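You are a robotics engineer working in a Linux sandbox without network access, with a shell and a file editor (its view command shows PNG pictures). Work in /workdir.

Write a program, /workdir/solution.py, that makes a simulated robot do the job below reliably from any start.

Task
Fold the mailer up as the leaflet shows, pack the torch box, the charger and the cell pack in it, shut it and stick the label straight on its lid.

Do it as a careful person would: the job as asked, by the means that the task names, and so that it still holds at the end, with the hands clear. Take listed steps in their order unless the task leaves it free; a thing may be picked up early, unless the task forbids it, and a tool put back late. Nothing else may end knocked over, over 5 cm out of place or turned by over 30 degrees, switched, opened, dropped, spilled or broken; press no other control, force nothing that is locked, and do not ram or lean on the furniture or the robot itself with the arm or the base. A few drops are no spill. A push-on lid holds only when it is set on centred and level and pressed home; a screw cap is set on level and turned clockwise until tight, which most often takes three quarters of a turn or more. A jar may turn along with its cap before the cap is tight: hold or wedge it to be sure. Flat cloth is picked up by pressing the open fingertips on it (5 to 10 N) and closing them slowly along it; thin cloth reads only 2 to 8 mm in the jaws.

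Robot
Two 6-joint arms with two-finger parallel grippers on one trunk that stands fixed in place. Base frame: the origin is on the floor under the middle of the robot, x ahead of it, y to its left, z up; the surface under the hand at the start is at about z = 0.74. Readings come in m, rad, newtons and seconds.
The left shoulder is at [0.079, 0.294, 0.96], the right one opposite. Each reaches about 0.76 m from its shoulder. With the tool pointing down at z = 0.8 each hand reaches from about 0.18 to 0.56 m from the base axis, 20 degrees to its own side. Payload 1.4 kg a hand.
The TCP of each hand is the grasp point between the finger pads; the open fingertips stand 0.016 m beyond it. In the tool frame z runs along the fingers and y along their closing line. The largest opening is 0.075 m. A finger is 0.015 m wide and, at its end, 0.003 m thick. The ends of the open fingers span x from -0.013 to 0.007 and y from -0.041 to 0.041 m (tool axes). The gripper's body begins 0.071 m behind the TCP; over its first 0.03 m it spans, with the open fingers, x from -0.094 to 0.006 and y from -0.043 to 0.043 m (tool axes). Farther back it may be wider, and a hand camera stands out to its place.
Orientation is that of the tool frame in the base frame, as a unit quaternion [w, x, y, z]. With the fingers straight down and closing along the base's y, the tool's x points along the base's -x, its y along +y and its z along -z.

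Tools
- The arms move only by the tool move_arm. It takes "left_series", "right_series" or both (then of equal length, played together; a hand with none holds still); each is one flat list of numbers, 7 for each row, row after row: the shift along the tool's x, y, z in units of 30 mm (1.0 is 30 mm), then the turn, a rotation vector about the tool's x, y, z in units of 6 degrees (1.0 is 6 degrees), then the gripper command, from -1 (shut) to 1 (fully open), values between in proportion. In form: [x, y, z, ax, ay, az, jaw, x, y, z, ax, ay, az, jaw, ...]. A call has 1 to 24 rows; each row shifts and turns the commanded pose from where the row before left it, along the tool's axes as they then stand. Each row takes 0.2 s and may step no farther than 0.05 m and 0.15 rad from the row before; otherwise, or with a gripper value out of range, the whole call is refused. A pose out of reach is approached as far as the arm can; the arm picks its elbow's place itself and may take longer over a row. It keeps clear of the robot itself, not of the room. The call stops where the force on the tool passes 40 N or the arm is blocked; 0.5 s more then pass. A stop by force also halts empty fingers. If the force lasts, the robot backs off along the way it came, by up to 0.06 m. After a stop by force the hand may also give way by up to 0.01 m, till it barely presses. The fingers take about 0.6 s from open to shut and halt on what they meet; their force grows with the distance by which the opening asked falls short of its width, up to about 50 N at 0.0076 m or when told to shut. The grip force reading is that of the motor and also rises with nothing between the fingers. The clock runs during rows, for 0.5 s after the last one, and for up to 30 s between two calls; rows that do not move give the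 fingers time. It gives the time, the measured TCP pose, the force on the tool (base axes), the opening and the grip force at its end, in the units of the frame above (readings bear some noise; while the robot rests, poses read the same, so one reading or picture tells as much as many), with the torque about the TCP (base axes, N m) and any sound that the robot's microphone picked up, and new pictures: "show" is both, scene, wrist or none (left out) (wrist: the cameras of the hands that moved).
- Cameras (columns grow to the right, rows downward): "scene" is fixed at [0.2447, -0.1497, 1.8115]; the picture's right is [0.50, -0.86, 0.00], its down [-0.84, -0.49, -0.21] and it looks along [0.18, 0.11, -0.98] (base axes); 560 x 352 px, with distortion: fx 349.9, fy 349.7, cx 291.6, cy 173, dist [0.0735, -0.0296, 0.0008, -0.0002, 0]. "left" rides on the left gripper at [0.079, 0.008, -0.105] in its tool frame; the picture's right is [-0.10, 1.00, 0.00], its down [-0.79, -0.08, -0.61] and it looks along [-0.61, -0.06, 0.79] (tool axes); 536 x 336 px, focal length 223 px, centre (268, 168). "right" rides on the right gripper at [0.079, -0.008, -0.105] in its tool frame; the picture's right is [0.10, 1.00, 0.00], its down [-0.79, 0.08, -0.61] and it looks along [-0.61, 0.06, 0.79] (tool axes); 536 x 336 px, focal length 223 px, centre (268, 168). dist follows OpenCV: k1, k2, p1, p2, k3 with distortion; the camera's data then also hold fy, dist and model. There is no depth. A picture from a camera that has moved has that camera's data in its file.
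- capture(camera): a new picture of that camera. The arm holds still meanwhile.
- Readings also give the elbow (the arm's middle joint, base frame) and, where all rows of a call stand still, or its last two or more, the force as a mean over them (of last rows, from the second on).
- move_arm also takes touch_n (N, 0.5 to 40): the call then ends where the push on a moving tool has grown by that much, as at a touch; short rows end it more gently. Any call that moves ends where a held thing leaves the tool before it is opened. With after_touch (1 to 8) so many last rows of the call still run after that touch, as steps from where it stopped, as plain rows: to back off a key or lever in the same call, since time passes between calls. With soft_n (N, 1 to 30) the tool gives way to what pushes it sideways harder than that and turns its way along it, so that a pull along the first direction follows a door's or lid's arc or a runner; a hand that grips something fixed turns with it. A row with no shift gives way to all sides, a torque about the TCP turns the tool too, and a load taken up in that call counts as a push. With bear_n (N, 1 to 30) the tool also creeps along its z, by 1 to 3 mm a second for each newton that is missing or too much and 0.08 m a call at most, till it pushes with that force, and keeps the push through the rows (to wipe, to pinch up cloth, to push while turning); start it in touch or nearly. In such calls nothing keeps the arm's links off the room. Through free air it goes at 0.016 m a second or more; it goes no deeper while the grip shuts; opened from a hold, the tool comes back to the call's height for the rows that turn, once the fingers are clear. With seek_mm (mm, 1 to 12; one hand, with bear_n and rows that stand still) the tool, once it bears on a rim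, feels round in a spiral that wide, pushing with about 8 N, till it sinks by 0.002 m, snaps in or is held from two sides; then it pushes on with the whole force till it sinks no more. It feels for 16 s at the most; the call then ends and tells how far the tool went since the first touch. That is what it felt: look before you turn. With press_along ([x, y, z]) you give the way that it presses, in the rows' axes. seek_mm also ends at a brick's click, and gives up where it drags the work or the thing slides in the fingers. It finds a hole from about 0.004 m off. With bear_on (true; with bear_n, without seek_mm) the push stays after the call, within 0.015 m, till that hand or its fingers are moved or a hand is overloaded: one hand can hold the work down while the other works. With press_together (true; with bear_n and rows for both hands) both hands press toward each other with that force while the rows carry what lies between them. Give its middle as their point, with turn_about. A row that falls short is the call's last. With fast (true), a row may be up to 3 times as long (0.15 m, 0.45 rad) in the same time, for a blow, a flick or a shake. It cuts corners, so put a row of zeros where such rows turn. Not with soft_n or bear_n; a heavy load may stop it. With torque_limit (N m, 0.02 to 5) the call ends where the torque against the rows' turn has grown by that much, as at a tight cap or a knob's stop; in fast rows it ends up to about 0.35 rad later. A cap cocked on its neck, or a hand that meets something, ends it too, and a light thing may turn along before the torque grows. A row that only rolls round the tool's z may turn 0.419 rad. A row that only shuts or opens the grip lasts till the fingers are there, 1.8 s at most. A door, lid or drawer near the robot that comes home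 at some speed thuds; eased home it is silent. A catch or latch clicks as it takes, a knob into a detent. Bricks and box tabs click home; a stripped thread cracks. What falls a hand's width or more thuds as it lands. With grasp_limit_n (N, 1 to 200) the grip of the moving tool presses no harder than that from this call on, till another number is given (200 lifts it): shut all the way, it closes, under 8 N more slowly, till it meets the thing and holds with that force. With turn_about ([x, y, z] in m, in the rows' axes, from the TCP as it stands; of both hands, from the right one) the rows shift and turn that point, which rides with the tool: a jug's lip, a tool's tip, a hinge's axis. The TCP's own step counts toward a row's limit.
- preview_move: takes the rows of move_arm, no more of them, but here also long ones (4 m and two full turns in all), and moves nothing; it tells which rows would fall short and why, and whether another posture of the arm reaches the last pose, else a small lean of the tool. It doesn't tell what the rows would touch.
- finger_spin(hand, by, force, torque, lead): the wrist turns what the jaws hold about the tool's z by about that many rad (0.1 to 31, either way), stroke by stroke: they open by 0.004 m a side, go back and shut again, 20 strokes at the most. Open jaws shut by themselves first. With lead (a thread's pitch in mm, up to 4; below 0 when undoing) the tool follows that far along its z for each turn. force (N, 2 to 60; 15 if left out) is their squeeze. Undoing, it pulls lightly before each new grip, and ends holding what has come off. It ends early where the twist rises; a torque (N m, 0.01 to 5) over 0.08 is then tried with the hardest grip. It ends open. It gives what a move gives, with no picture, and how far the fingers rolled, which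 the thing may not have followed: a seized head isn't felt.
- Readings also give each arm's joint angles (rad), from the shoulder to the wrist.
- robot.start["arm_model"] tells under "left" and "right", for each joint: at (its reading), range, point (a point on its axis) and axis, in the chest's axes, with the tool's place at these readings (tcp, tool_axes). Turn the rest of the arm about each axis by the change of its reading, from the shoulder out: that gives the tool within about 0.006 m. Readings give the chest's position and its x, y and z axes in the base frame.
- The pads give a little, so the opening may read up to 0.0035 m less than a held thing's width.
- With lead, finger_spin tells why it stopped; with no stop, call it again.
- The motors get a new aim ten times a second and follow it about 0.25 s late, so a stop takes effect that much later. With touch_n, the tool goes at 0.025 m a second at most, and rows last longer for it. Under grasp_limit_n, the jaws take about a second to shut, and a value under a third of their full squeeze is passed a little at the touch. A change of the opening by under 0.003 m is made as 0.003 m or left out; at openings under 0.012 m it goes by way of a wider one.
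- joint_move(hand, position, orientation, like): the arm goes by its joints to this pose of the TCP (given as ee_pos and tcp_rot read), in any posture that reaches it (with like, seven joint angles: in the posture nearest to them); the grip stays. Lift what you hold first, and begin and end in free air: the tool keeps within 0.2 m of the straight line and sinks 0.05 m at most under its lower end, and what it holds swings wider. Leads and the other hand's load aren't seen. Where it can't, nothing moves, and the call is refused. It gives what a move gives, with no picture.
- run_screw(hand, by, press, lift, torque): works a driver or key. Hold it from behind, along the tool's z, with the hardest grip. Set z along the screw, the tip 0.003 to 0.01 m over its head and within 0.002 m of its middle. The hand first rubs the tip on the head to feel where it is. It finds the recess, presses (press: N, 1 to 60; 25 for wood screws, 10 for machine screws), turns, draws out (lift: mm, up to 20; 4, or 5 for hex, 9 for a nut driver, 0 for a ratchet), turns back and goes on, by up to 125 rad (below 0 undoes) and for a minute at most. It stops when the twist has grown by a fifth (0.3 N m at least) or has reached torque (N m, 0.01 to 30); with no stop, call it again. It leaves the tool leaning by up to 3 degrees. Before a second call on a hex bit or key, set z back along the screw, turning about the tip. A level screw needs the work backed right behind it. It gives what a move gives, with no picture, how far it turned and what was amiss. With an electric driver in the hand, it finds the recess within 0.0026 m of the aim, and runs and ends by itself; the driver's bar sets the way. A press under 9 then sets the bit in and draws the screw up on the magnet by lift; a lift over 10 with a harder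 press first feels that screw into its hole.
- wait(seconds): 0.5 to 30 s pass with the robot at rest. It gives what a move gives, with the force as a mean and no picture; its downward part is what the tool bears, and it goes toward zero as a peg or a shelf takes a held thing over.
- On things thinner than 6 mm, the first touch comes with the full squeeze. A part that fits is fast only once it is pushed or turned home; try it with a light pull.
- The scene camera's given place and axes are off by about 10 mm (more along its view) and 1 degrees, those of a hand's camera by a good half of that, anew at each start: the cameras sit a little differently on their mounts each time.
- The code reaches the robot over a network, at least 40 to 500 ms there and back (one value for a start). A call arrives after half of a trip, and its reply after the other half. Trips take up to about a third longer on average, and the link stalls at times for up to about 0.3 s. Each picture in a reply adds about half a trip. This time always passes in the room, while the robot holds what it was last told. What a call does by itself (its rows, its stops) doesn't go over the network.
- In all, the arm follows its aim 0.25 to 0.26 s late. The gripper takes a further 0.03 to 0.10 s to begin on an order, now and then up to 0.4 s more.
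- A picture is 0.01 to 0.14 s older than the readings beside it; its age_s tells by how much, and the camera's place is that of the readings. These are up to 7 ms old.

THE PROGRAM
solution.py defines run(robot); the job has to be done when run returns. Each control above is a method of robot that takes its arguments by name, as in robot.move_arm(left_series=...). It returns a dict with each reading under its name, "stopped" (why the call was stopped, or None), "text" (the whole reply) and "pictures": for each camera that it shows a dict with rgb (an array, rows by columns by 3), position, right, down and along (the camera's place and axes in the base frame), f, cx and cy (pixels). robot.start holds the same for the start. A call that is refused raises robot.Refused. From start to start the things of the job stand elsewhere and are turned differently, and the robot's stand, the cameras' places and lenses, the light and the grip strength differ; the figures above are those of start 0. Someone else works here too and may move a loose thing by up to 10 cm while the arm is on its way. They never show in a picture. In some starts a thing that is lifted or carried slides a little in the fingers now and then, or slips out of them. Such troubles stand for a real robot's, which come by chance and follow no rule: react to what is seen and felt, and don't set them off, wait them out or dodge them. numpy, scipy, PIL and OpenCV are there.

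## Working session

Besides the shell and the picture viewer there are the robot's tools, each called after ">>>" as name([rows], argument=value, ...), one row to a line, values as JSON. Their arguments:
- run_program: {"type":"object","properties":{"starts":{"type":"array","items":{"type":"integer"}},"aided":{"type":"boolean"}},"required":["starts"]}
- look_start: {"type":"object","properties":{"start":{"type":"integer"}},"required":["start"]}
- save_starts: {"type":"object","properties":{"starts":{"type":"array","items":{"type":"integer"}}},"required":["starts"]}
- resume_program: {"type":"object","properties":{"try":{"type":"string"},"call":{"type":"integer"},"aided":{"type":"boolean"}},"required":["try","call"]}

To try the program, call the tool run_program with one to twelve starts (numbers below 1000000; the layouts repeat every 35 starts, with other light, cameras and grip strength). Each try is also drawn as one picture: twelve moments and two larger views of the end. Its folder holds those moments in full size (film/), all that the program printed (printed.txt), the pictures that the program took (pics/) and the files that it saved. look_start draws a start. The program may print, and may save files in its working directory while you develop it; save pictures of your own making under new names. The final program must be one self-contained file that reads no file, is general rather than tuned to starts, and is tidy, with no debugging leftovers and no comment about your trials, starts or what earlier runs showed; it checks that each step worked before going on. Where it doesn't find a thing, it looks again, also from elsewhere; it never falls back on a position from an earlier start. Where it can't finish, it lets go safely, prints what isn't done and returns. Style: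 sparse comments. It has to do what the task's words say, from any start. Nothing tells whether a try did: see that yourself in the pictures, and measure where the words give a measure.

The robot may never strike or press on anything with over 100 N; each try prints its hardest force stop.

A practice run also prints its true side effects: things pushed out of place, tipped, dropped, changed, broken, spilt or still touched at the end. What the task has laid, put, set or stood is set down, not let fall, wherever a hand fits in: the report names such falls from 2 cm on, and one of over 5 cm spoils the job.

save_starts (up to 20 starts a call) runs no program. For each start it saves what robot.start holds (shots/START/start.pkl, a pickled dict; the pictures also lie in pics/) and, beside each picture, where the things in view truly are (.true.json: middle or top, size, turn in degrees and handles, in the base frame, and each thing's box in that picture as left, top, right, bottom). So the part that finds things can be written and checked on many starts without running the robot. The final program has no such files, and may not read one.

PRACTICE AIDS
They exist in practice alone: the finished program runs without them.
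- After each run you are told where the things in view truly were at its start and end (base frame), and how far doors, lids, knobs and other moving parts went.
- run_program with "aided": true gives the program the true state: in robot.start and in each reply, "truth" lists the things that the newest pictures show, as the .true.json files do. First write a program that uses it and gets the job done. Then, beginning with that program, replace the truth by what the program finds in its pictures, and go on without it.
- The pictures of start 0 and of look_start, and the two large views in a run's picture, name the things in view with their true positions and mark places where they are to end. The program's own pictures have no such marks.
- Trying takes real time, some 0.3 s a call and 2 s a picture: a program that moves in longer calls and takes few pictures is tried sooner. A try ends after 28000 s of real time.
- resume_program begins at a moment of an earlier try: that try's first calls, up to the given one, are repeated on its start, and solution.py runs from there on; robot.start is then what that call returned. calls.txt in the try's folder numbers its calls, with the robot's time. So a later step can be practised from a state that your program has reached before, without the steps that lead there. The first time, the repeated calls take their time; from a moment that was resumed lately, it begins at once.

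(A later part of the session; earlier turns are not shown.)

```bash
cd /workdir && cat world.py xl.py m2.py m1.py mk.sh res.py dry.py
```

```text
OTHER = {'left': 'right', 'right': 'left'}
SIZE = {'torch box': (0.04, 0.072, 0.026), 'charger': (0.032, 0.08, 0.022), 'cell pack': (0.036, 0.052, 0.024),
        'feeder': (0.12, 0.142, 0.078)}
TABLE = 0.74


def reach(hand, T):
    return min(trunk_gap(T), ik(hand, T)[1] / 5)


class Stuck(Exception):
    pass


class Room(Rig):
    """Knows where things are, and leads the arms round them."""

    def __init__(self, robot):
        super().__init__(robot)
        self.M, self.angle, self.things = None, {}, {}
        self.load = {h: np.zeros((0, 4)) for h in HANDS}

    def arm(self, hand, T, jaw):
        return np.vstack([body(hand, T, jaw), placed(T, self.load[hand])])

    def room(self, hand, poses, jaw):
        """For each pose, the least room between the arm and anything else."""
        balls = np.array([self.arm(hand, T, jaw) for T in poses])
        mate = OTHER[hand]
        gaps = [gap(balls, self.arm(mate, self.cmd[mate], self.jaw[mate])),
                (balls[..., 2] - balls[..., 3]).min(-1) - TABLE - 0.005]
        if self.M is not None:
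            gaps.append(card_gap(balls[:, :-3], self.M, self.angle).min(axis=(1, 2)))
        gaps += [block_gap(balls, P, SIZE[name]).min(-1) for name, P in self.things.items()]
        return np.min(gaps, axis=0)

    def route(self, hand, goal, jaw, margin=0.025):
        """Poses that lead to the goal, and by how much they miss the margin."""
        start = self.cmd[hand]
        ends = self.room(hand, [start, goal], jaw)
        out = EY * SIDE[hand]

        def lay(stops):
            q = [ik(hand, T)[0] for T in stops]
            path = []
            for a, b, T in zip(q, q[1:], stops[1:]):
                n = int(np.abs(b - a).max() / 0.09) + 1
                path += [fk(hand, a + (b - a) * i / n) for i in range(1, n)] + [T]
            return path

        def shortfall(path):
            room = self.room(hand, path, jaw)
            away = [[spread(T, E) for T in path] for E in (start, goal)]
            need = np.minimum(margin, (ends[:, None] + 0.2 * np.array(away)).min(0) - 0.003)
            return max(0, (need - room).max(), (min(0.004, reach(hand, goal)) - min(reach(hand, T) for T in path)) * 3)

        lifts = [vec(-x, 0, z) + out * y for x in (0, 0.05) for y in (0, 0.08, 0.16) for z in (0, 0.05, 0.11)][1:]
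        off = lambda T: [frame(d) @ T for d in lifts] + [T @ frame(-EZ * 0.07)]
        rest = [aside(hand, z) for z in (0.88, 0.95)]
        leave, come = ([[]] + [[T] for T in off(E) if reach(hand, T) > 0.005 and self.room(hand, [T], jaw)[0] > min(margin, e + 0.008)]
                       for E, e in zip((start, goal), ends))
        ways = [[start, *a, *m, *b, goal] for a in leave for b in come for m in [[]] + [[T] for T in rest]]
        q = {id(T): ik(hand, T)[0] for way in ways for T in way}
        ways.sort(key=lambda way: sum(norm((q[id(a)] - q[id(b)]) * [2, 2, 2, 1, 1, 0.5]) for a, b in zip(way, way[1:])))
        best = (np.inf, None)
        for way in ways[:12] + ways[12::max(1, len(ways) // 70)]:
            path = lay(way)
            best = min(best, (shortfall(path), path), key=lambda b: b[0])
            if best[0] == 0:
                break
        return best

    def travel(self, jaw=None, show=None, **goals):
        """Through free air to the goals, one arm after the other."""
        jaws = {h: self.jaw[h] if jaw is None else jaw[h] if isinstance(jaw, dict) else jaw for h in goals}
        order = sorted(goals, key=lambda h: -self.room(h, [goals[h]], jaws[h])[0])
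        if len(order) == 2 and gap(self.arm(order[0], goals[order[0]], 0), self.arm(order[1], self.cmd[order[1]], 0)) < 0.02:
            self.travel(**{order[1]: aside(order[1])})
        for hand in order:
            miss, path = self.route(hand, goals[hand], max(jaws[hand], self.jaw[hand]))
            if miss > 0.002:
                print('ROUTE', hand, 'misses by %.3f' % miss)
            self.move(step=0.04, turn=0.14, show=show if hand == order[-1] else None, **{hand: [(T, jaws[hand]) for T in path]})
        return self.last


def aside(hand, z=0.93):
    return frame([0.31, 0.34 * SIDE[hand], z], DOWN)


TIP = vec(0.003, 0, 0.016)
np.set_printoptions(precision=4,suppress=True,linewidth=170)
def aim(az,tilt,roll=0): return rot(EZ*rad(az))@rot(-EY*rad(tilt))@DOWN@rot(EZ*rad(roll))
def tipat(p,R,tip=TIP): return frame(np.array(p)-R@tip,R)
def truth(r): return {t['name']:t for t in (r['truth']['things'] if isinstance(r['truth'],dict) else r['truth'])}
SHORT={'left inner wall':'Li','left wall top':'Lt','left outer wall':'Lo','right inner wall':'Ri','right wall top':'Rt','right outer wall':'Ro','front wall':'F','back wall':'B','lid':'lid','tuck flap':'tuck','left front ear':'eLF','right front ear':'eRF','left back ear':'eLB','right back ear':'eRB','left lid wing':'wL','right lid wing':'wR'}
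def angles(r):
    t=truth(r); s=' '.join(f"{v}={t['mailer '+k]['now']:.0f}" for k,v in SHORT.items() if 'mailer '+k in t and abs(t['mailer '+k]['now'])>.5)
    if 'mailer' in t: s+=' |%.0f %.0f %.0f y%.0f t%.0f'%(*(np.array(t['mailer']['centre'])*1000),t['mailer']['yaw'],t['mailer']['tilt'])
    return s
def trueM(r):
    t=truth(r)['mailer']; return frame([*t['centre'][:2],.74],rot(EZ*rad(t['yaw'])))
def log(g,h,M,tag=''):
    T=g.pose(h); print(tag,h[0],'%.0f %.0f %.1f'%tuple(apply(inv(M)@T,TIP)*1000),'c %.0f %.0f %.0f'%tuple(apply(inv(M)@g.cmd[h],TIP)*1000),'F %.0f %.0f %.0f'%tuple(M[:3,:3].T@g.force(h)),angles(g.last) if 'truth' in g.last else '')

def ori(back, lean_back=0, lean_side=0):
    """Fingers down, slanted side toward azimuth `back` (deg, mailer frame: 0=+u, 90=+v); leaning away from it by lean_back; tip swung to the left of it by lean_side."""
    return rot(EZ*rad(back))@rot(EX*rad(lean_side))@rot(-EY*rad(lean_back))@DOWN
def mk(M):
    def at(u,v,z,R,tip=TIP): return M@tipat(vec(u,v,z)/1000,R,tip)
    return at
def margins(h,ws):
    return round(min(ik(h,w[0] if isinstance(w,tuple) else w)[1] for w in ws),2)
def slide(g,M,G):
    a=wrap(np.arctan2(G[1,0],G[0,0])-np.arctan2(M[1,0],M[0,0]))
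    d=M[:3,:3].T@rot(-EZ*a/2)@EY
    P={h:vec(0,.01,0)+SIDE[h]*.09*d for h in HANDS}
    R={'left':aim(-20,10),'right':aim(20,10)}
    W=lambda Q,z,k=1:{h:tipat(apply(Q,P[h]*k+EZ*z),R[h]) for h in HANDS}
    g.travel(jaw=0,**W(M,.05))
    g.move(**W(M,.012),step=.015); g.move(**W(M,-.008),step=.005)
    off={h:apply(inv(M)@g.pose(h),TIP)-P[h] for h in HANDS}
    g.move(**{h:[W(blend(M,G,s),-.008,1.05)[h] for s in (.25,.5,.75,1)] for h in HANDS},step=.01,rest=1)
    for i in range(2):
        e={h:(apply(G,P[h]+off[h])-apply(g.pose(h),TIP))*[1,1,0] for h in HANDS}
        g.move(**{h:frame(e[h])@g.cmd[h] for h in HANDS},step=.005,rest=1)
    g.move(**{h:frame(EZ*.003)@g.pose(h) for h in HANDS},step=.01)
    g.move(**W(G,.1),show='both')
_play=Rig.play
def play(self,paths,show=None,*a,**o):
    r=_play(self,paths,show,*a,**o)
    t=[l for l in r['text'].split('\n') if any(k in l for k in ('stopped','reach','sound','heard'))]
    if t: print('   !',' / '.join(t)[:230].replace('out of reach, approached as far as the arm can',''))
    return r
Rig.play=play
def tipz(g,h,M,tp=TIP): return apply(inv(M)@g.pose(h),tp)[2]*1000
def mkf(M):
    at=mk(M)
    def fat(h,u,v,z,R,F,tip=TIP): return forcing(h,at(u,v,z,R,tip),M[:3,:3]@vec(*F),tip)
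    return at,fat
LONG={v:k for k,v in SHORT.items()}
def ang(g,k):
    t=truth(g.last)
    if 'mailer '+LONG[k] not in t:
        for c in ('scene','left','right'):
            t=truth(g.robot.capture(camera=c))
            if 'mailer '+LONG[k] in t: break
    return t.get('mailer '+LONG[k],{'now':np.nan})['now']
import pickle
CMDS=[]; RESUME=None
_play2=Rig.play
def play2(self,*a,**o):
    r=_play2(self,*a,**o)
    CMDS.append((r['time'],{h:self.cmd[h].tolist() for h in HANDS},dict(self.jaw)))
    if r['time']: pickle.dump(CMDS,open('cmds.pkl','wb'))
    return r
Rig.play=play2
_init=Rig.__init__
def init(self,robot):
    _init(self,robot)
    if RESUME and robot.start['time']: self.cmd={h:np.array(RESUME[0][h]) for h in HANDS}; self.jaw=dict(RESUME[1])
Rig.__init__=init

SKIP=True
def run(robot):
    j=Job(robot); g=j.g; L,R=HANDS
    j.angle.update(F=88,B=88,Lo=90,Lt=90,Li=90,Ro=90,Rt=90,Ri=90,eLF=90,eLB=90,eRF=90,eRB=90,lid=22,wL=85,wR=85); j.look(); j.things={k:v for k,v in j.things.items() if k=='feeder'}
    print(angles(g.last))
    j.shut_lid()
    for i in range(2):
        g.wait(10); print(ang(g,'lid'))

def run(robot):
    j=Job(robot)
    j.raise_back(); j.fold_back()
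#!/bin/bash
cat "$@" > solution.py && python -c "import ast;ast.parse(open('solution.py').read())" && echo built
# res.py TRY CALL -> resume.py (commanded poses at that call; put it last in mk.sh)
import sys,pickle
t,c=sys.argv[1],int(sys.argv[2])
tm=float(open(f'runs/{t}/calls.txt').read().split('\n')[c-1].split()[1])
C=pickle.load(open(f'runs/{t}/cmds.pkl','rb')); e=[x for x in C if x[0]<tm+.3][-1]
print(tm,e[0]); open('resume.py','w').write('\nRESUME=%r\n'%((e[1],{k:float(v) for k,v in e[2].items()}),))
# dry run of solution.py on a perfect robot: prints reach / clearance warnings.  usage: dry.py [x y yaw]
import sys,pickle,json,copy,importlib
from lib import *
import solution,clr
import os
CARD=os.environ.get('CARD'); ANG=eval(os.environ.get('ANG','{}'))
class Fake:
    Refused=RuntimeError
    def __init__(s,x,y,yaw):
        s.T={'left':frame([.33,.3,.95],DOWN),'right':frame([.33,-.3,.95],DOWN)}; s.j={h:.075 for h in HANDS}; s.n=0
        s.truth=[dict(name='mailer',centre=[x,y,.741],yaw=yaw,tilt=0)]; s.truth+=[dict(name='mailer '+k,now=ANG.get(solution.SHORT[k],{'back wall':74,'front wall':74}.get(k,0))) for k in solution.SHORT]; s.truth+=[dict(name=n,centre=c,yaw=w) for n,c,w in (('torch box',[.312,.351,.753],141),('charger',[.607,.314,.751],164),('cell pack',[.316,-.254,.752],-82),('label',[.482,-.361,.815],-80))]; s.start=s.rep()
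    def rep(s):
        r=dict(stopped=None,text='',pictures={},truth=s.truth,time=0)
        for h in HANDS:
            x,y,z,w=Rot.from_matrix(s.T[h][:3,:3]).as_quat()
            r.update({h+'_ee_pos':s.T[h][:3,3].copy(),h+'_tcp_rot':[w,x,y,z],h+'_width':s.j[h],h+'_ft_force':[0,0,0],h+'_finger_force':0,h+'_torque':[0,0,0]})
        return r
    def move_arm(s,left_series=None,right_series=None,**k):
        s.n+=1; S={h:np.reshape(v,(-1,7)) for h,v in (('left',left_series),('right',right_series)) if v is not None}
        w=dict(gap=9,left=9,right=9,trunk=9,table=9); qq={}; hit={}
        for i in range(len(next(iter(S.values())))):
            for h,v in S.items():
                assert norm(v[i,:3])*.03<=.05 and rad(norm(v[i,3:6])*6)<=.15,'long row'
                s.T[h]=s.T[h]@frame(v[i,:3]*.03,rot(rad(v[i,3:6]*6))); s.j[h]=(v[i,6]+1)*.0375
                q,m=ik(h,s.T[h])
                if m<w[h]: w[h]=m; qq[h]=q
                b=body(h,s.T[h],s.j[h])[[i for i in range(45) if i>25 or i%13>3]]; zt=min(apply(s.T[h],[.003,0,.016])[2]-.74,0); w['table']=min(w['table'],(b[:,2]-b[:,3]).min()-.74-zt)
                w['trunk']=min(w['trunk'],trunk_gap(s.T[h]))
            if solution.JOBS and solution.JOBS[-1].M is not None and CARD:
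                J=solution.JOBS[-1]
                for h in S:
                    for kk,vv in clr.clear(h,s.T[h],s.j[h],J.M,J.angle,skip=('tip','table')).items():
                        if vv<4: hit[(h[0]+kk[0],kk[1])]=min(vv,hit.get((h[0]+kk[0],kk[1]),9))
            w['gap']=min(w['gap'],gap(*[body(h,s.T[h],s.j[h]) for h in HANDS]))
        bad={k:round(float(v),3) for k,v in w.items() if v<dict(gap=.012,trunk=.005,table=.002).get(k,.08)}
        if hit: bad['card']=clr.worst(hit,4)
        if bad:
            import traceback
            st=[f'{f.name}:{f.lineno}' for f in traceback.extract_stack() if f.filename.endswith('solution.py') and f.name not in ('play','move','play2','go','run')]
            print('!! call',s.n,st,bad,{h:np.round(q,2).tolist() for h,q in qq.items() if h in bad},file=sys.stderr)
        return s.rep()
    def wait(s,**k): return s.rep()
    def capture(s,**k): return s.rep()
a=[float(v) for v in sys.argv[1:]] or [.40,0,-90]
import io,contextlib
f=Fake(*a)
if solution.RESUME: f.T={h:np.array(solution.RESUME[0][h]) for h in HANDS}; f.j=dict(solution.RESUME[1]); f.start=f.rep()
with contextlib.redirect_stdout(io.StringIO()): solution.run(f)
print('calls',f.n)
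```

```bash
cd /workdir && cat job.py
```

```text
JOBS = []; SKIP = False
PALM = vec(0.003, 0, -0.071)
FLIP_U, FLIP_Y = np.diag([-1., 1, 1]), np.diag([1., -1, 1])


class Job(Room):
    def __init__(self, robot):
        super().__init__(robot)
        self.g = self
        JOBS.append(self)

    def look(self, show='both'):
        g = self.g
        t = truth(g.last)
        if 'mailer' not in t: t = truth(g.robot.capture(camera='scene'))
        if 'mailer' in t: self.M = frame([*t['mailer']['centre'][:2], .74], rot(EZ * rad(t['mailer']['yaw'])))
        self.angle.update({v: t['mailer ' + k]['now'] for k, v in SHORT.items() if 'mailer ' + k in t})
        for k in ('torch box', 'charger', 'cell pack', 'label'):
            if k in t and k != getattr(self, 'held', None):
                P = frame([*t[k]['centre'][:2], .74], rot(EZ * rad(t[k]['yaw'])))
                self.things['feeder' if k == 'label' else k] = P @ frame(EY * 0.0235 * (k == 'label'))

    def at(self, hand, u, v, z, turn, finger=0, push=(0, 0, 0)):
        """Command for a fingertip at (u, v, z) mm that pushes with `push`; given for the left hand, mirrored for the right."""
        p, R, tip, push = vec(u, v, z) / 1000, ori(*turn), TIP + EY * finger / 1000, vec(*push)
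        if hand == 'right':
            p, R, tip, push = FLIP_U @ p, FLIP_U @ R @ FLIP_Y, FLIP_Y @ tip, FLIP_U @ push
        return forcing(hand, self.M @ frame(p - R @ tip, R), self.M[:3, :3] @ push, tip)

    def settle(self, hand, T, tries=2, within=0.002):
        """Corrects the command until the measured pose is T."""
        g = self.g
        for _ in range(tries):
            D = inv(g.pose(hand)) @ T
            if norm(D[:3, 3]) > within or norm(rotvec(D[:3, :3])) > 0.02:
                self.go(hand, g.cmd[hand] @ D, step=0.01)

    def track(self, hand, T, jaw=None, limit=0.06, **options):
        """Moves toward T and carries over the lead that the command has over the loaded arm."""
        g = self.g
        lead = inv(g.pose(hand)) @ g.cmd[hand]
        lead = blend(np.eye(4), lead, min(1, limit / max(norm(lead[:3, 3]), 1e-6)))
        return self.go(hand, (T @ lead, g.jaw[hand] if jaw is None else jaw), **{'step': 0.01, **options})

    def adopt(self, hand, T):
        """The held mailer is where the hand has got to, instead of T."""
        D = self.g.pose(hand) @ inv(T)
        p, turn = apply(D, T[:3, 3]), rotvec(D[:3, :3])[2]
        self.M = frame((p - T[:3, 3]) * [1, 1, 0]) @ about(T[:3, 3], EZ * turn) @ self.M

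    def tip(self, hand, finger=0):
        p = apply(inv(self.M) @ self.g.pose(hand), TIP + EY * finger / 1000 * SIDE[hand]) * 1000
        return p * [SIDE[hand], 1, 1]

    def go(self, hand, way, **options):
        return self.g.move(**{hand: way}, **options)

    def land(self, hand, u, v, turn, finger=0):
        self.go(hand, self.at(hand, u, v, 18, turn, finger), step=0.02)
        self.go(hand, self.at(hand, u, v, -8, turn, finger), step=0.005, rest=1)
        return self.tip(hand, finger)[2]

    def pin(self, hand, u, v, turn, force=20):
        self.land(hand, u, v, turn)
        self.go(hand, forcing(hand, self.g.pose(hand), -EZ * force, TIP), step=0.012)
        log(self.g, hand, self.M, 'pin')

    def unpin(self, hand, rise=0.04):
        T = self.g.pose(hand)
        self.go(hand, [frame(EZ * 0.003) @ T, frame(EZ * rise) @ T], step=0.02)

    def lift_ear(self, hand, name, v):
        turn, f = (90, 15, -12), 35
        at = lambda u, z: self.at(hand, u, v, z, turn, f)
        for _ in range(4):
            z = self.land(hand, -165, v, turn, f)
            self.go(hand, [at(-165, z - 3), at(-121, z - 3)], step=0.008)
            self.go(hand, [at(-117, z + 20), at(-105, z + 45)], step=0.03)
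            self.go(hand, at(-175, z + 45), step=0.02, show='wrist'); log(self.g, hand, self.M, 'ear')
            if ang(self.g, name) > 14:
                return True

    def raise_back(self):
        g, L, R = self.g, 'left', 'right'
        self.look()
        g.travel(left=self.at(L, -165, 85, 50, (90, 15, -12), 35), right=self.at(R, -25, 25, 50, (90, 22, -15)), jaw=dict(left=0.07, right=0))
        self.pin(R, -25, 25, (90, 22, -15))
        self.lift_ear(L, 'eLB', 85)
        turn, f, v = (90, -8, -42), 20, 92
        self.go(L, (self.at(L, -190, v, 40, turn, f), 0.04))
        z = self.land(L, -172, v, turn, f)
        self.go(L, [self.at(L, u, v, z + 1, turn, f) for u in (-165, -116)], step=0.008)
        G = self.at(L, -104, v, z + 12, turn)
        self.go(L, (G, 0), step=0.004, rest=3, grasp_limit_n=30); log(g, L, self.M, 'grip %.4f' % g.width(L))
        swing = lambda a: self.M @ fold({'B': a})['B'] @ inv(self.M) @ G
        self.go(L, [swing(a) for a in (15, 30, 45, 60, 45, 25)], step=0.008, turn=0.08)
        self.go(L, [(swing(25), 0.02), swing(25), swing(25) @ frame(-EZ * 0.07)], step=0.015, show='both'); log(g, L, self.M, 'off')

    def fold_back(self):
        g, L, R = self.g, 'left', 'right'
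        self.unpin(R)
        self.look()
        low = (0, -7, 42)
        g.travel(left=self.at(L, -190, 170, 70, (90, 20, -55)), right=self.at(R, -50, -42, 50, low), jaw=0)
        self.pin(R, -50, -42, low)
        r, turn = 135, (90, 20, -55)
        self.go(L, [self.at(L, u, 61.5 + r, z, turn) for u, z in ((-175, 20), (-160, 3), (-80, 3))], step=0.01); log(g, L, self.M, 'in')

        def arc(a):
            k = np.interp(a, [25, 60], [0, 1])
            return self.at(L, -80 + 22 * min(1, a / 60), 61.5 + r * np.cos(rad(a)), r * np.sin(rad(a)) + 3, (90, 20 * max(0, 1 - a / 60), -55 - 15 * k))
        self.go(L, [arc(a) for a in (10, 20, 30, 45, 60, 75, 90, 105, 122)], step=0.02, show='scene'); log(g, L, self.M, 122)
        g.move(left=[arc(130), arc(135), arc(146)], right=[frame(EZ * 0.004) @ g.pose(R), self.at(R, -70, -42, 20, low), self.at(R, -200, -42, 40, low)], step=0.03, show='scene'); log(g, L, self.M, 146)
        self.look()
        press = lambda z, force=0, u=-45: self.at(R, u, 24, z, (90, 5, -25), 0, (0, -0.2 * force, -force))
        self.go(R, [self.at(R, -200, 0, 110, (50, 0, 0)), press(110, 0, -150), press(90), press(50)], step=0.035, show='both'); log(g, R, self.M, 'above')
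        for force in (5, 12, 20, 28):
            self.go(R, press(30, force), step=0.012, show='wrist'); log(g, R, self.M, force)
        self.go(R, [press(50), press(110), press(150, 0, -220)], step=0.03)
        self.go(L, [arc(a) for a in (135, 115, 90, 70)] + [self.at(L, -190, 110, 130, (90, 15, -55))], step=0.02, show='both'); log(g, L, self.M, 'back')

    def fold_front(self, home):
        g, L, R = self.g, 'left', 'right'
        self.look()
        B = self.angle['B']

        def lid(a, n=5, u=-20):
            return self.at(R, u, 61.5 + 150 * np.cos(rad(a)) - n * np.sin(rad(a)), 150 * np.sin(rad(a)) + n * np.cos(rad(a)), (90, 50, 0))

        def hold(tilt, bend, r=34):
            p = apply(about(vec(0, 0.0615, 0), -EX * rad(tilt)) @ fold({'F': bend})['F'], [0, -0.0615 - r / 1000, 0.0015]) * 1000
            return self.at(L, -50, p[1], p[2], (0, 10, 90 - tilt - bend))
        g.travel(left=self.at(L, -200, -60, 220, (0, 10, 25)), right=lid(B, 90, -60), jaw=dict(left=0.075, right=0))
        self.go(R, lid(B, 15))
        self.go(R, [lid(a) for a in (B - 15, B - 30, 22)], step=0.012)
        self.go(R, [frame(EZ * 0.19) @ lid(22), self.at(R, -230, 120, 260, (90, 30, 0))], step=0.04, show='both'); log(g, R, self.M, 'over')
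        t = B - 8
        self.go(L, [hold(t, 0, 100), hold(t, 0)], step=0.025, show='both'); log(g, L, self.M, 'around')
        self.go(L, (hold(t, 0), 0), rest=4, grasp_limit_n=30); log(g, L, self.M, 'grip %.4f' % g.width(L))
        way, start = [], self.M
        for s in (0.2, 0.4, 0.6, 0.8, 1):
            self.M = blend(start, home, s)
            way.append(hold(t * (1 - s), s * t))
        self.go(L, way + [hold(0, 85), frame(-EZ * 0.014) @ hold(0, 85)], step=0.02, show='both'); log(g, L, self.M, 'down')
        self.adopt(L, hold(0, 85))
        self.press_front()

    def press_front(self):
        g, L, R = self.g, 'left', 'right'
        pin = (90, 18, -25)
        g.travel(right=self.at(R, -40, 15, 70, pin))
        self.pin(R, -40, 15, pin)

        def arc(a, r=47, force=4.5):
            s, c = np.sin(rad(a)), np.cos(rad(a))
            return self.at(L, -45, -61.5 - r * c, r * s + 2, (0, 10, 10), -15, (0, force * s, force * c))
        self.go(L, [(arc(88, 36, 3), 0.03)] + [arc(a) for a in (90, 105, 120, 135, 148)], step=0.015, rest=1); log(g, L, self.M, 'over')
        self.go(L, [arc(120, 50, 0), (arc(85, 55, 0), 0.05), arc(80, 100, 0)], step=0.02, show='both'); log(g, L, self.M, 'back')
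        self.unpin(R, 0.08)

    def hold(self, hand):
        """Takes the front wall by its faces, to keep the mailer still."""
        g = self.g
        at = lambda v, z: self.at(hand, -38, v, z, (0, 28, 0))
        g.travel(jaw=0.075, **{hand: at(-72, 90)})
        self.go(hand, at(-68, 28), step=0.02)
        self.go(hand, (at(-61.5, 28), 0), step=0.003, rest=8, grasp_limit_n=30); log(g, hand, self.M, 'hold %.4f' % g.width(hand))
        T = at(-61.5, self.tip(hand)[2] + 1)
        self.go(hand, T)
        self.settle(hand, T); log(g, hand, self.M, 'held')
        self.angle['F'], self.grip = 90, (hand, inv(self.M) @ g.pose(hand))

    def let_go(self, hand, jaw=0.04):
        T = self.g.cmd[hand]
        self.go(hand, [(T, jaw), T, T, frame(EZ * 0.07) @ T], step=0.025)

    def ear_way(self, hand, wall, psi, rho=38):
        s = 1 if wall == 'B' else -1
        p = apply(fold(self.angle)[wall], vec(-95 - rho * np.cos(rad(psi)), s * (61.5 + (20 if s > 0 else 30)), 1.5 + rho * np.sin(rad(psi))) / 1000) * 1000
        if s > 0:
            turn = [np.interp(psi, [20, 90, 130], c) for c in ((70, 45, 20), (15, 40, 42), (-48, -15, 15))]
        else:
            turn = (0, 32, np.interp(psi, [0, 90], [10, 0]))
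        return self.at(hand, *p, turn)

    def fold_ears(self, hand):
        g, n = self.g, hand[0].upper()
        way = lambda *a: self.ear_way(hand, *a)
        g.travel(jaw=0, **{hand: frame(EZ * 0.06) @ way('F', -30)})
        self.go(hand, [way('F', a) for a in (-30, 0, 30, 60, 90, 115, 140, 165, 190)], step=0.012, show='wrist'); log(g, hand, self.M, 'F')
        self.go(hand, [way('F', 150), frame(EZ * 0.05) @ way('F', 130)], step=0.015, show='wrist'); log(g, hand, self.M, 'F off')
        self.angle[f'e{n}F'] = 90
        self.go(hand, [self.at(hand, -180, 0, 90, (40, 25, -25)), way('B', -10, 100), way('B', -30)], step=0.03)
        self.go(hand, [way('B', a) for a in (0, 20, 40, 60, 80, 100, 120, 135, 150, 165, 185)], step=0.012, show='wrist'); log(g, hand, self.M, 'B')
        self.go(hand, [way('B', 160), way('B', 130), way('B', 130) @ frame(-EZ * 0.08)], step=0.015, show='both'); log(g, hand, self.M, 'B off')
        self.angle[f'e{n}B'] = 90

    def nudge_back(self, hand):
        """Pushes the back wall upright again, from behind the lid."""
        arc = lambda a, u=-65: self.at(hand, u, 61.5 + 110 * np.cos(rad(a)), 110 * np.sin(rad(a)) + 3, (90, 20, -55))
        a = self.angle['B'] - 15
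        self.go(hand, [self.at(hand, -200, 60, 110, (70, 25, -40)), arc(a, -175), arc(a)], step=0.03)
        self.go(hand, [arc(a + 25), arc(95)], step=0.015); log(self.g, hand, self.M, 'nudge')
        self.go(hand, [arc(62), arc(62, -185), self.at(hand, -200, 60, 110, (70, 25, -40))], step=0.03, show='both'); log(self.g, hand, self.M, 'nudged')
        self.angle['B'] = 74

    def follow(self):
        hand, T = self.grip
        self.adopt(hand, self.M @ T)

    def roll_side(self, hand):
        g, n = self.g, hand[0].upper()
        low, v = (90, 25, -22), -8
        g.travel(jaw=0, **{hand: self.at(hand, -250, v, 60, low)})
        z = self.land(hand, -248, v, low)
        self.go(hand, [self.at(hand, -248, v, z - 3, low), self.at(hand, -213, v, z - 3, low)], step=0.008)
        self.go(hand, [self.at(hand, u, v, z + h, low) for u, h in ((-207, 15), (-185, 35), (-160, 52), (-135, 58))], step=0.025, show='wrist'); log(g, hand, self.M, 'lift')

        def up(a, r=70, force=3):
            s, c = np.sin(rad(a)), np.cos(rad(a))
            return self.at(hand, -101 - r * c, v, r * s + 2, (90, 25, np.interp(a, [10, 90], [-40, -62])), 0, (force * s, 0, force * c))
        self.go(hand, [self.at(hand, -210, v, 80, low), self.at(hand, -265, v, 50, low)], step=0.03, show='wrist'); log(g, hand, self.M, 'out')
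        self.follow()
        self.go(hand, [up(2, 160, 0), up(3, 73, 0)], step=0.02, show='wrist'); log(g, hand, self.M, 'in')
        self.go(hand, [up(a) for a in (15, 30, 45)], step=0.015, show='wrist'); log(g, hand, self.M, 'up')
        self.follow()
        self.go(hand, [up(65, 74), up(90, 74)], step=0.015, show='both'); log(g, hand, self.M, 'up')

        def roll(lean, jaw, z, force=4, u=-100):
            return self.at(hand, u, v, z, (90, 25 + 7 * (1 - lean / 65), -lean), jaw / 2, (force, 0, -3 * (lean < 60))), jaw / 1000
        self.go(hand, [up(45, 105, 0), roll(62, 70, 36, 0, -190)], step=0.03, rest=1, show='wrist'); log(g, hand, self.M, 'back')
        self.follow()
        for A in ([(62, 70, 36, 0, -135), (62, 70, 38)], [(45, 62, 40)], [(25, 55, 40)], [(10, 48, 35), (0, 36, 28, 2)]):
            self.go(hand, [roll(*a) for a in A], step=0.012, show='both'); log(g, hand, self.M, A[-1][0])
        for _ in range(12):
            if self.tip(hand)[2] < 38:
                break
            g.last = g.robot.wait(seconds=8); log(g, hand, self.M, 'wait')
        self.follow()
        T = self.at(hand, -95, v, 22, (90, 32, 0))
        for _ in range(6):
            self.go(hand, (T, 0), step=0.005, rest=6, grasp_limit_n=15, show='wrist'); log(g, hand, self.M, 'pinch %.4f' % g.width(hand))
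            if g.width(hand) < 0.0105 and not g.last['stopped']:
                break

    def lock(self, hand):
        """Pinches the rolled wall and presses its tabs home with the palm."""
        g = self.g
        at = lambda v, z, lean, force=0: forcing(hand, self.at(hand, -95, v, z, (90, lean, 0)), -EZ * force, PALM)
        clicks = g.clicks
        self.go(hand, (at(30, 22, 50), 0), step=0.006, rest=4, grasp_limit_n=10, show='wrist'); log(g, hand, self.M, 'lean %.4f' % g.width(hand))
        for _ in range(4):
            if g.width(hand) < 0.0105:
                break
            self.go(hand, (at(30, 22, 50), 0), rest=6, grasp_limit_n=25, show='wrist'); log(g, hand, self.M, 'pinch %.4f' % g.width(hand))
        for force in (8, 18, 26, 30, 33, 36):
            self.go(hand, (at(30, 14, 50, force), 0), step=0.01, rest=5, grasp_limit_n=10, show='wrist'); log(g, hand, self.M, 'palm %d' % force)
            if g.clicks > clicks + 1 or g.last['stopped']:
                break
        T = at(30, 20, 50)
        self.go(hand, [T, (T, 0.04), T, frame(EZ * 0.07) @ T], step=0.02, show='both'); log(g, hand, self.M, 'off')
        return g.clicks > clicks

    def hold_side(self, hand, z=25):
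        """Takes a locked side wall by its faces."""
        g = self.g
        at = lambda z: self.at(hand, -95, -8, z, (90, 32, 0))
        g.travel(jaw=0.04, **{hand: at(95)})
        self.go(hand, at(z), step=0.02)
        self.go(hand, (at(z), 0), rest=6, grasp_limit_n=30); log(g, hand, self.M, 'hold %.4f' % g.width(hand))
        self.grip = hand, inv(self.M) @ g.pose(hand)

    def carry(self, goal):
        """Slides the held mailer to `goal`."""
        hand, T = self.grip
        self.go(hand, [frame(EZ * 0.002) @ blend(self.M, goal, s) @ T for s in (0.25, 0.5, 0.75, 1)], step=0.02)
        self.settle(hand, goal @ T)
        self.follow()

    def riding(self, hand, panel, G, **angles):
        """The pose G, given for the upright lid, carried along with `panel`."""
        return self.M @ fold({'B': 87, **angles})[panel] @ inv(fold({'B': 90})[panel]) @ inv(self.M) @ G

    def fold_wings(self):
        g, L, R = self.g, 'left', 'right'

        def pose(hand, wing, lid, rise=0):
            name = 'w' + hand[0].upper()
            return self.riding(hand, name, self.at(hand, -124, 61.5, 146, (0, 30, 0)), lid=lid, **{name: wing}) @ frame(-EZ * rise)
        both = lambda *way, jaw=0: {h: [(pose(h, *w), jaw) for w in way] for h in HANDS}
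        lid = self.angle['lid']
        g.travel(jaw=0.05, **{h: pose(h, 5, lid, 0.06) for h in HANDS})
        g.move(**both((5, lid), jaw=0.05), step=0.02, show='both'); log(g, 'left', self.M, 'around')
        g.move(**both((5, lid)), rest=6, grasp_limit_n=25); log(g, 'left', self.M, 'grip %.4f %.4f' % (g.width('left'), g.width('right')))
        g.move(**both(*[(w, 7) for w in (20, 40, 60, 80, 94)]), step=0.012, show='both'); log(g, 'left', self.M, 'in')
        g.move(**both((95, 15), (94, 30), (92, 44), (92, 51)), step=0.012, rest=3, show='both'); log(g, 'left', self.M, 'down')
        g.move(**both((91, 40), (90, 28)), step=0.012, show='both'); log(g, 'left', self.M, 'eased')
        self.angle.update(wL=85, wR=85, lid=24)
        leave = lambda h: [(pose(h, 90, 28), 0.014)] * 3 + [pose(h, 88, 28, 0.04), self.M @ frame(-EX * SIDE[h] * 0.06) @ inv(self.M) @ pose(h, 80, 25, 0.04)]
        g.move(**{h: leave(h) for h in HANDS}, step=0.015, show='both'); log(g, L, self.M, 'off')

    def tuck_grasp(self, tuck, lid, rise=0):
        return self.riding('left', 'tuck', self.at('left', 35, 61.5, 214, (0, 18, 0)), lid=lid, tuck=tuck) @ frame(-EZ * rise)

    def take_tuck(self):
        g, L = self.g, 'left'
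        lid = self.angle['lid']
        g.travel(left=self.tuck_grasp(0, lid, 0.07), jaw=0.06)
        self.go(L, self.tuck_grasp(0, lid), step=0.02, show='both'); log(g, L, self.M, 'around')
        self.go(L, (self.tuck_grasp(0, lid), 0), rest=6, grasp_limit_n=25); log(g, L, self.M, 'grip %.4f' % g.width(L))

    def fold_tuck(self):
        g, L = self.g, 'left'
        self.go(L, [self.tuck_grasp(a, 23) for a in (15, 30, 45, 62, 45, 30)], step=0.012, show='both'); log(g, L, self.M, 'turned')
        self.go(L, [(self.tuck_grasp(30, 23), 0.03)] * 2 + [self.tuck_grasp(30, 23, 0.055)], step=0.02, show='both'); log(g, L, self.M, 'off')

    def shut_lid(self):
        g, L = self.g, 'left'

        def astride(lid, depth, jaw, behind=0, tilt=0, force=0, along=0):
            p = apply(fold({'B': 90, 'lid': lid})['lid'], vec(0, 244 - depth, -behind) / 1000) * 1000
            return self.at(L, *p, (0, 0, lid - tilt), max(jaw, 6) / 2, (0, along * 0.3, -force - along)), jaw / 1000

        def crease(tuck, force, behind, r=45):
            return astride(22, -r * np.cos(rad(tuck)), r * np.sin(rad(tuck)) + behind - 1, behind, along=force)
        self.look()
        if not SKIP: self.go(L, [astride(22, -85, 25, 20), crease(5, 0, 20)], step=0.025, show='both'); log(g, L, self.M, 'above')
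        for way in () if SKIP else ([(28, 0, 15), (45, 3, 12), (60, 6, 10)], [(75, 7, 10), (90, 8, 10)], [(105, 8, 9), (120, 8, 6)], [(135, 7, 3), (150, 5, 1)]):
            self.go(L, [crease(*a) for a in way], step=0.006, show='both'); log(g, L, self.M, way[-1][0])
        if not SKIP: self.go(L, [astride(22, 46, 14, force=2), astride(22, 50, 0, force=1)], step=0.003, rest=5, grasp_limit_n=25, show='both'); log(g, L, self.M, 'pinched %.4f' % g.width(L))
        if ang(g, 'tuck') < 140: return
        self.go(L, [astride(30, 50, 0, force=8), astride(42, 50, 0, force=10)], step=0.012, show='both'); log(g, L, self.M, 'through')
        self.go(L, [astride(53, 50, 0, force=3)], step=0.012, show='both'); log(g, L, self.M, 'low')
        self.go(L, [astride(53, 50, a, force=1) for a in (20, 38, 54)] + [astride(53, 50, 54, force=1), astride(53, 27, 54, force=1)], step=0.006, show='both'); log(g, L, self.M, 'drawn')
        self.go(L, [astride(54, 26, 42, force=2), astride(56, 25, 32, force=3)], step=0.004, rest=1, show='both'); log(g, L, self.M, 'vee')
        self.go(L, [astride(70, 24, 31, 0, 5, 4)], step=0.008, show='both'); log(g, L, self.M, 'entered')
        self.go(L, [astride(71, 26, 33, 0, 25, 4), astride(71, 26, 40, 0, 40, 4), astride(72, 26, 60, 0, 46, 4)], step=0.006, show='both'); log(g, L, self.M, 'tilted')
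        self.go(L, [astride(90, 26, 60, 0, 60, 4), astride(90, 26, 60, 0, 60, 12)], step=0.008, rest=3, show='both'); log(g, L, self.M, 'pressed')
        self.go(L, [astride(90, 26, 60, 70, 60)], step=0.02, show='both'); log(g, L, self.M, 'off')

    def item(self, name):
        t = truth(self.g.last)
        for c in ('scene', 'left', 'right'):
            if name not in t: t = truth(self.g.robot.capture(camera=c))
        return frame([*t[name]['centre'][:2], .74], rot(EZ * rad(t[name]['yaw'])))

    def grasp_for(self, hand, P, leans, sides=(0,)):
        """The best way to take an item at P across its width: margin, and the tool's frame on the item."""
        options = []
        for back in (90, -90):
            for lean, side in [(a, b) for a in leans for b in sides]:
                R = ori(back, lean, side)
                G = frame(vec(0, 0, 0.005) - R @ TIP + R[:, 0] * [1, 1, 0] * 0.004, R)
                room = min(min(ik(hand, T)[1], 5 * trunk_gap(T)) for T in (P @ G, frame(EZ * 0.08) @ P @ G))
                options.append((min(room, 0.3) - 1e-3 * leans.index(lean) - 0.01 * abs(side), G))
        return max(options, key=lambda o: o[0])

    def pick(self, hand, name, P, G):
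        g, size = self.g, SIZE[name]
        self.things.pop(name, None); self.held = name
        g.travel(jaw=size[0] + 0.028, **{hand: frame(EZ * 0.06) @ P @ G})
        self.go(hand, frame(EZ * 0.03) @ P @ G, step=0.02)
        self.settle(hand, frame(EZ * 0.03) @ P @ G, tries=1)
        self.go(hand, frame(-EZ * 0.04) @ g.cmd[hand], step=0.007, rest=1)
        table = apply(g.pose(hand), TIP)[2]
        self.go(hand, frame(EZ * 0.004) @ g.pose(hand), step=0.007)
        self.go(hand, (g.cmd[hand], 0), rest=6, grasp_limit_n=12)
        print(name, 'table %.4f' % table, 'tip', apply(inv(P) @ g.pose(hand), TIP), 'w %.4f' % g.width(hand))
        held = inv(frame([*P[:2, 3], table], P[:3, :3])) @ g.pose(hand)
        held = about(apply(held, TIP), EY * np.arcsin(held[2, 1]) * np.sign(held[0, 1])) @ held
        self.load[hand] = placed(inv(held), vec(*[[0, y * (size[1] - size[0]) / 2, size[2] / 2, size[0] / 2] for y in (-1, 0, 1)]))
        self.go(hand, frame(EZ * 0.05) @ g.cmd[hand], step=0.02, show='both')
        return held

    def put(self, hand, name, P, held, height, shove=0):
        g = self.g
        T = P @ held
        start = frame(self.M[:3, 0] * shove) @ T
        g.travel(**{hand: frame(EZ * height) @ start})
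        self.settle(hand, frame(EZ * height) @ start, tries=1)
        self.go(hand, frame(EZ * (0.012 - height)) @ g.cmd[hand], step=0.015)
        if shove:
            self.go(hand, frame(-self.M[:3, 0] * shove) @ g.cmd[hand], step=0.008)
        self.go(hand, frame(-EZ * 0.018) @ g.cmd[hand], step=0.005, rest=1)
        print('put', apply(inv(P) @ g.pose(hand), TIP), apply(held, TIP), g.force(hand))
        self.go(hand, (frame(EZ * 0.003) @ g.cmd[hand], SIZE[name][0] + 0.008), rest=3)
        self.load[hand], self.held = np.zeros((0, 4)), None
        self.go(hand, frame(EZ * height) @ g.cmd[hand], step=0.02, show='both')

    def pack(self, hand, name, u, shove=0):
        g = self.g
        P = self.item(name)
        room, G = self.grasp_for(hand, P, (35, 30, 40))
        if room < 0.1:
            room, G = self.grasp_for(hand, P, (10, 0, 20, -10, 30), (0, 6, -6, 12, -12))
            held = self.pick(hand, name, P, G)
            P = frame([0.39, 0.31 if hand == 'left' else -0.2, 0.74], rot(EZ * rad(-90 + 10 * SIDE[hand])))
            P = max((P, P @ frame(0 * EZ, rot(EZ * np.pi))), key=lambda Q: ik(hand, Q @ held)[1])
            self.put(hand, name, P, held, 0.05)
            P = self.item(name)
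            room, G = self.grasp_for(hand, P, (35, 30, 40))
        held = self.pick(hand, name, P, G)
        self.look()
        self.put(hand, name, self.M @ frame([u / 1000, 0.002, 0.003], rot(EZ * np.pi * (G[1, 0] > 0))), held, 0.08, shove / 1000)
        g.travel(**{hand: aside(hand)}, show='scene'); self.look()
        print(name, 'at', apply(inv(self.M), self.item(name)[:3, 3]), angles(g.last))
```

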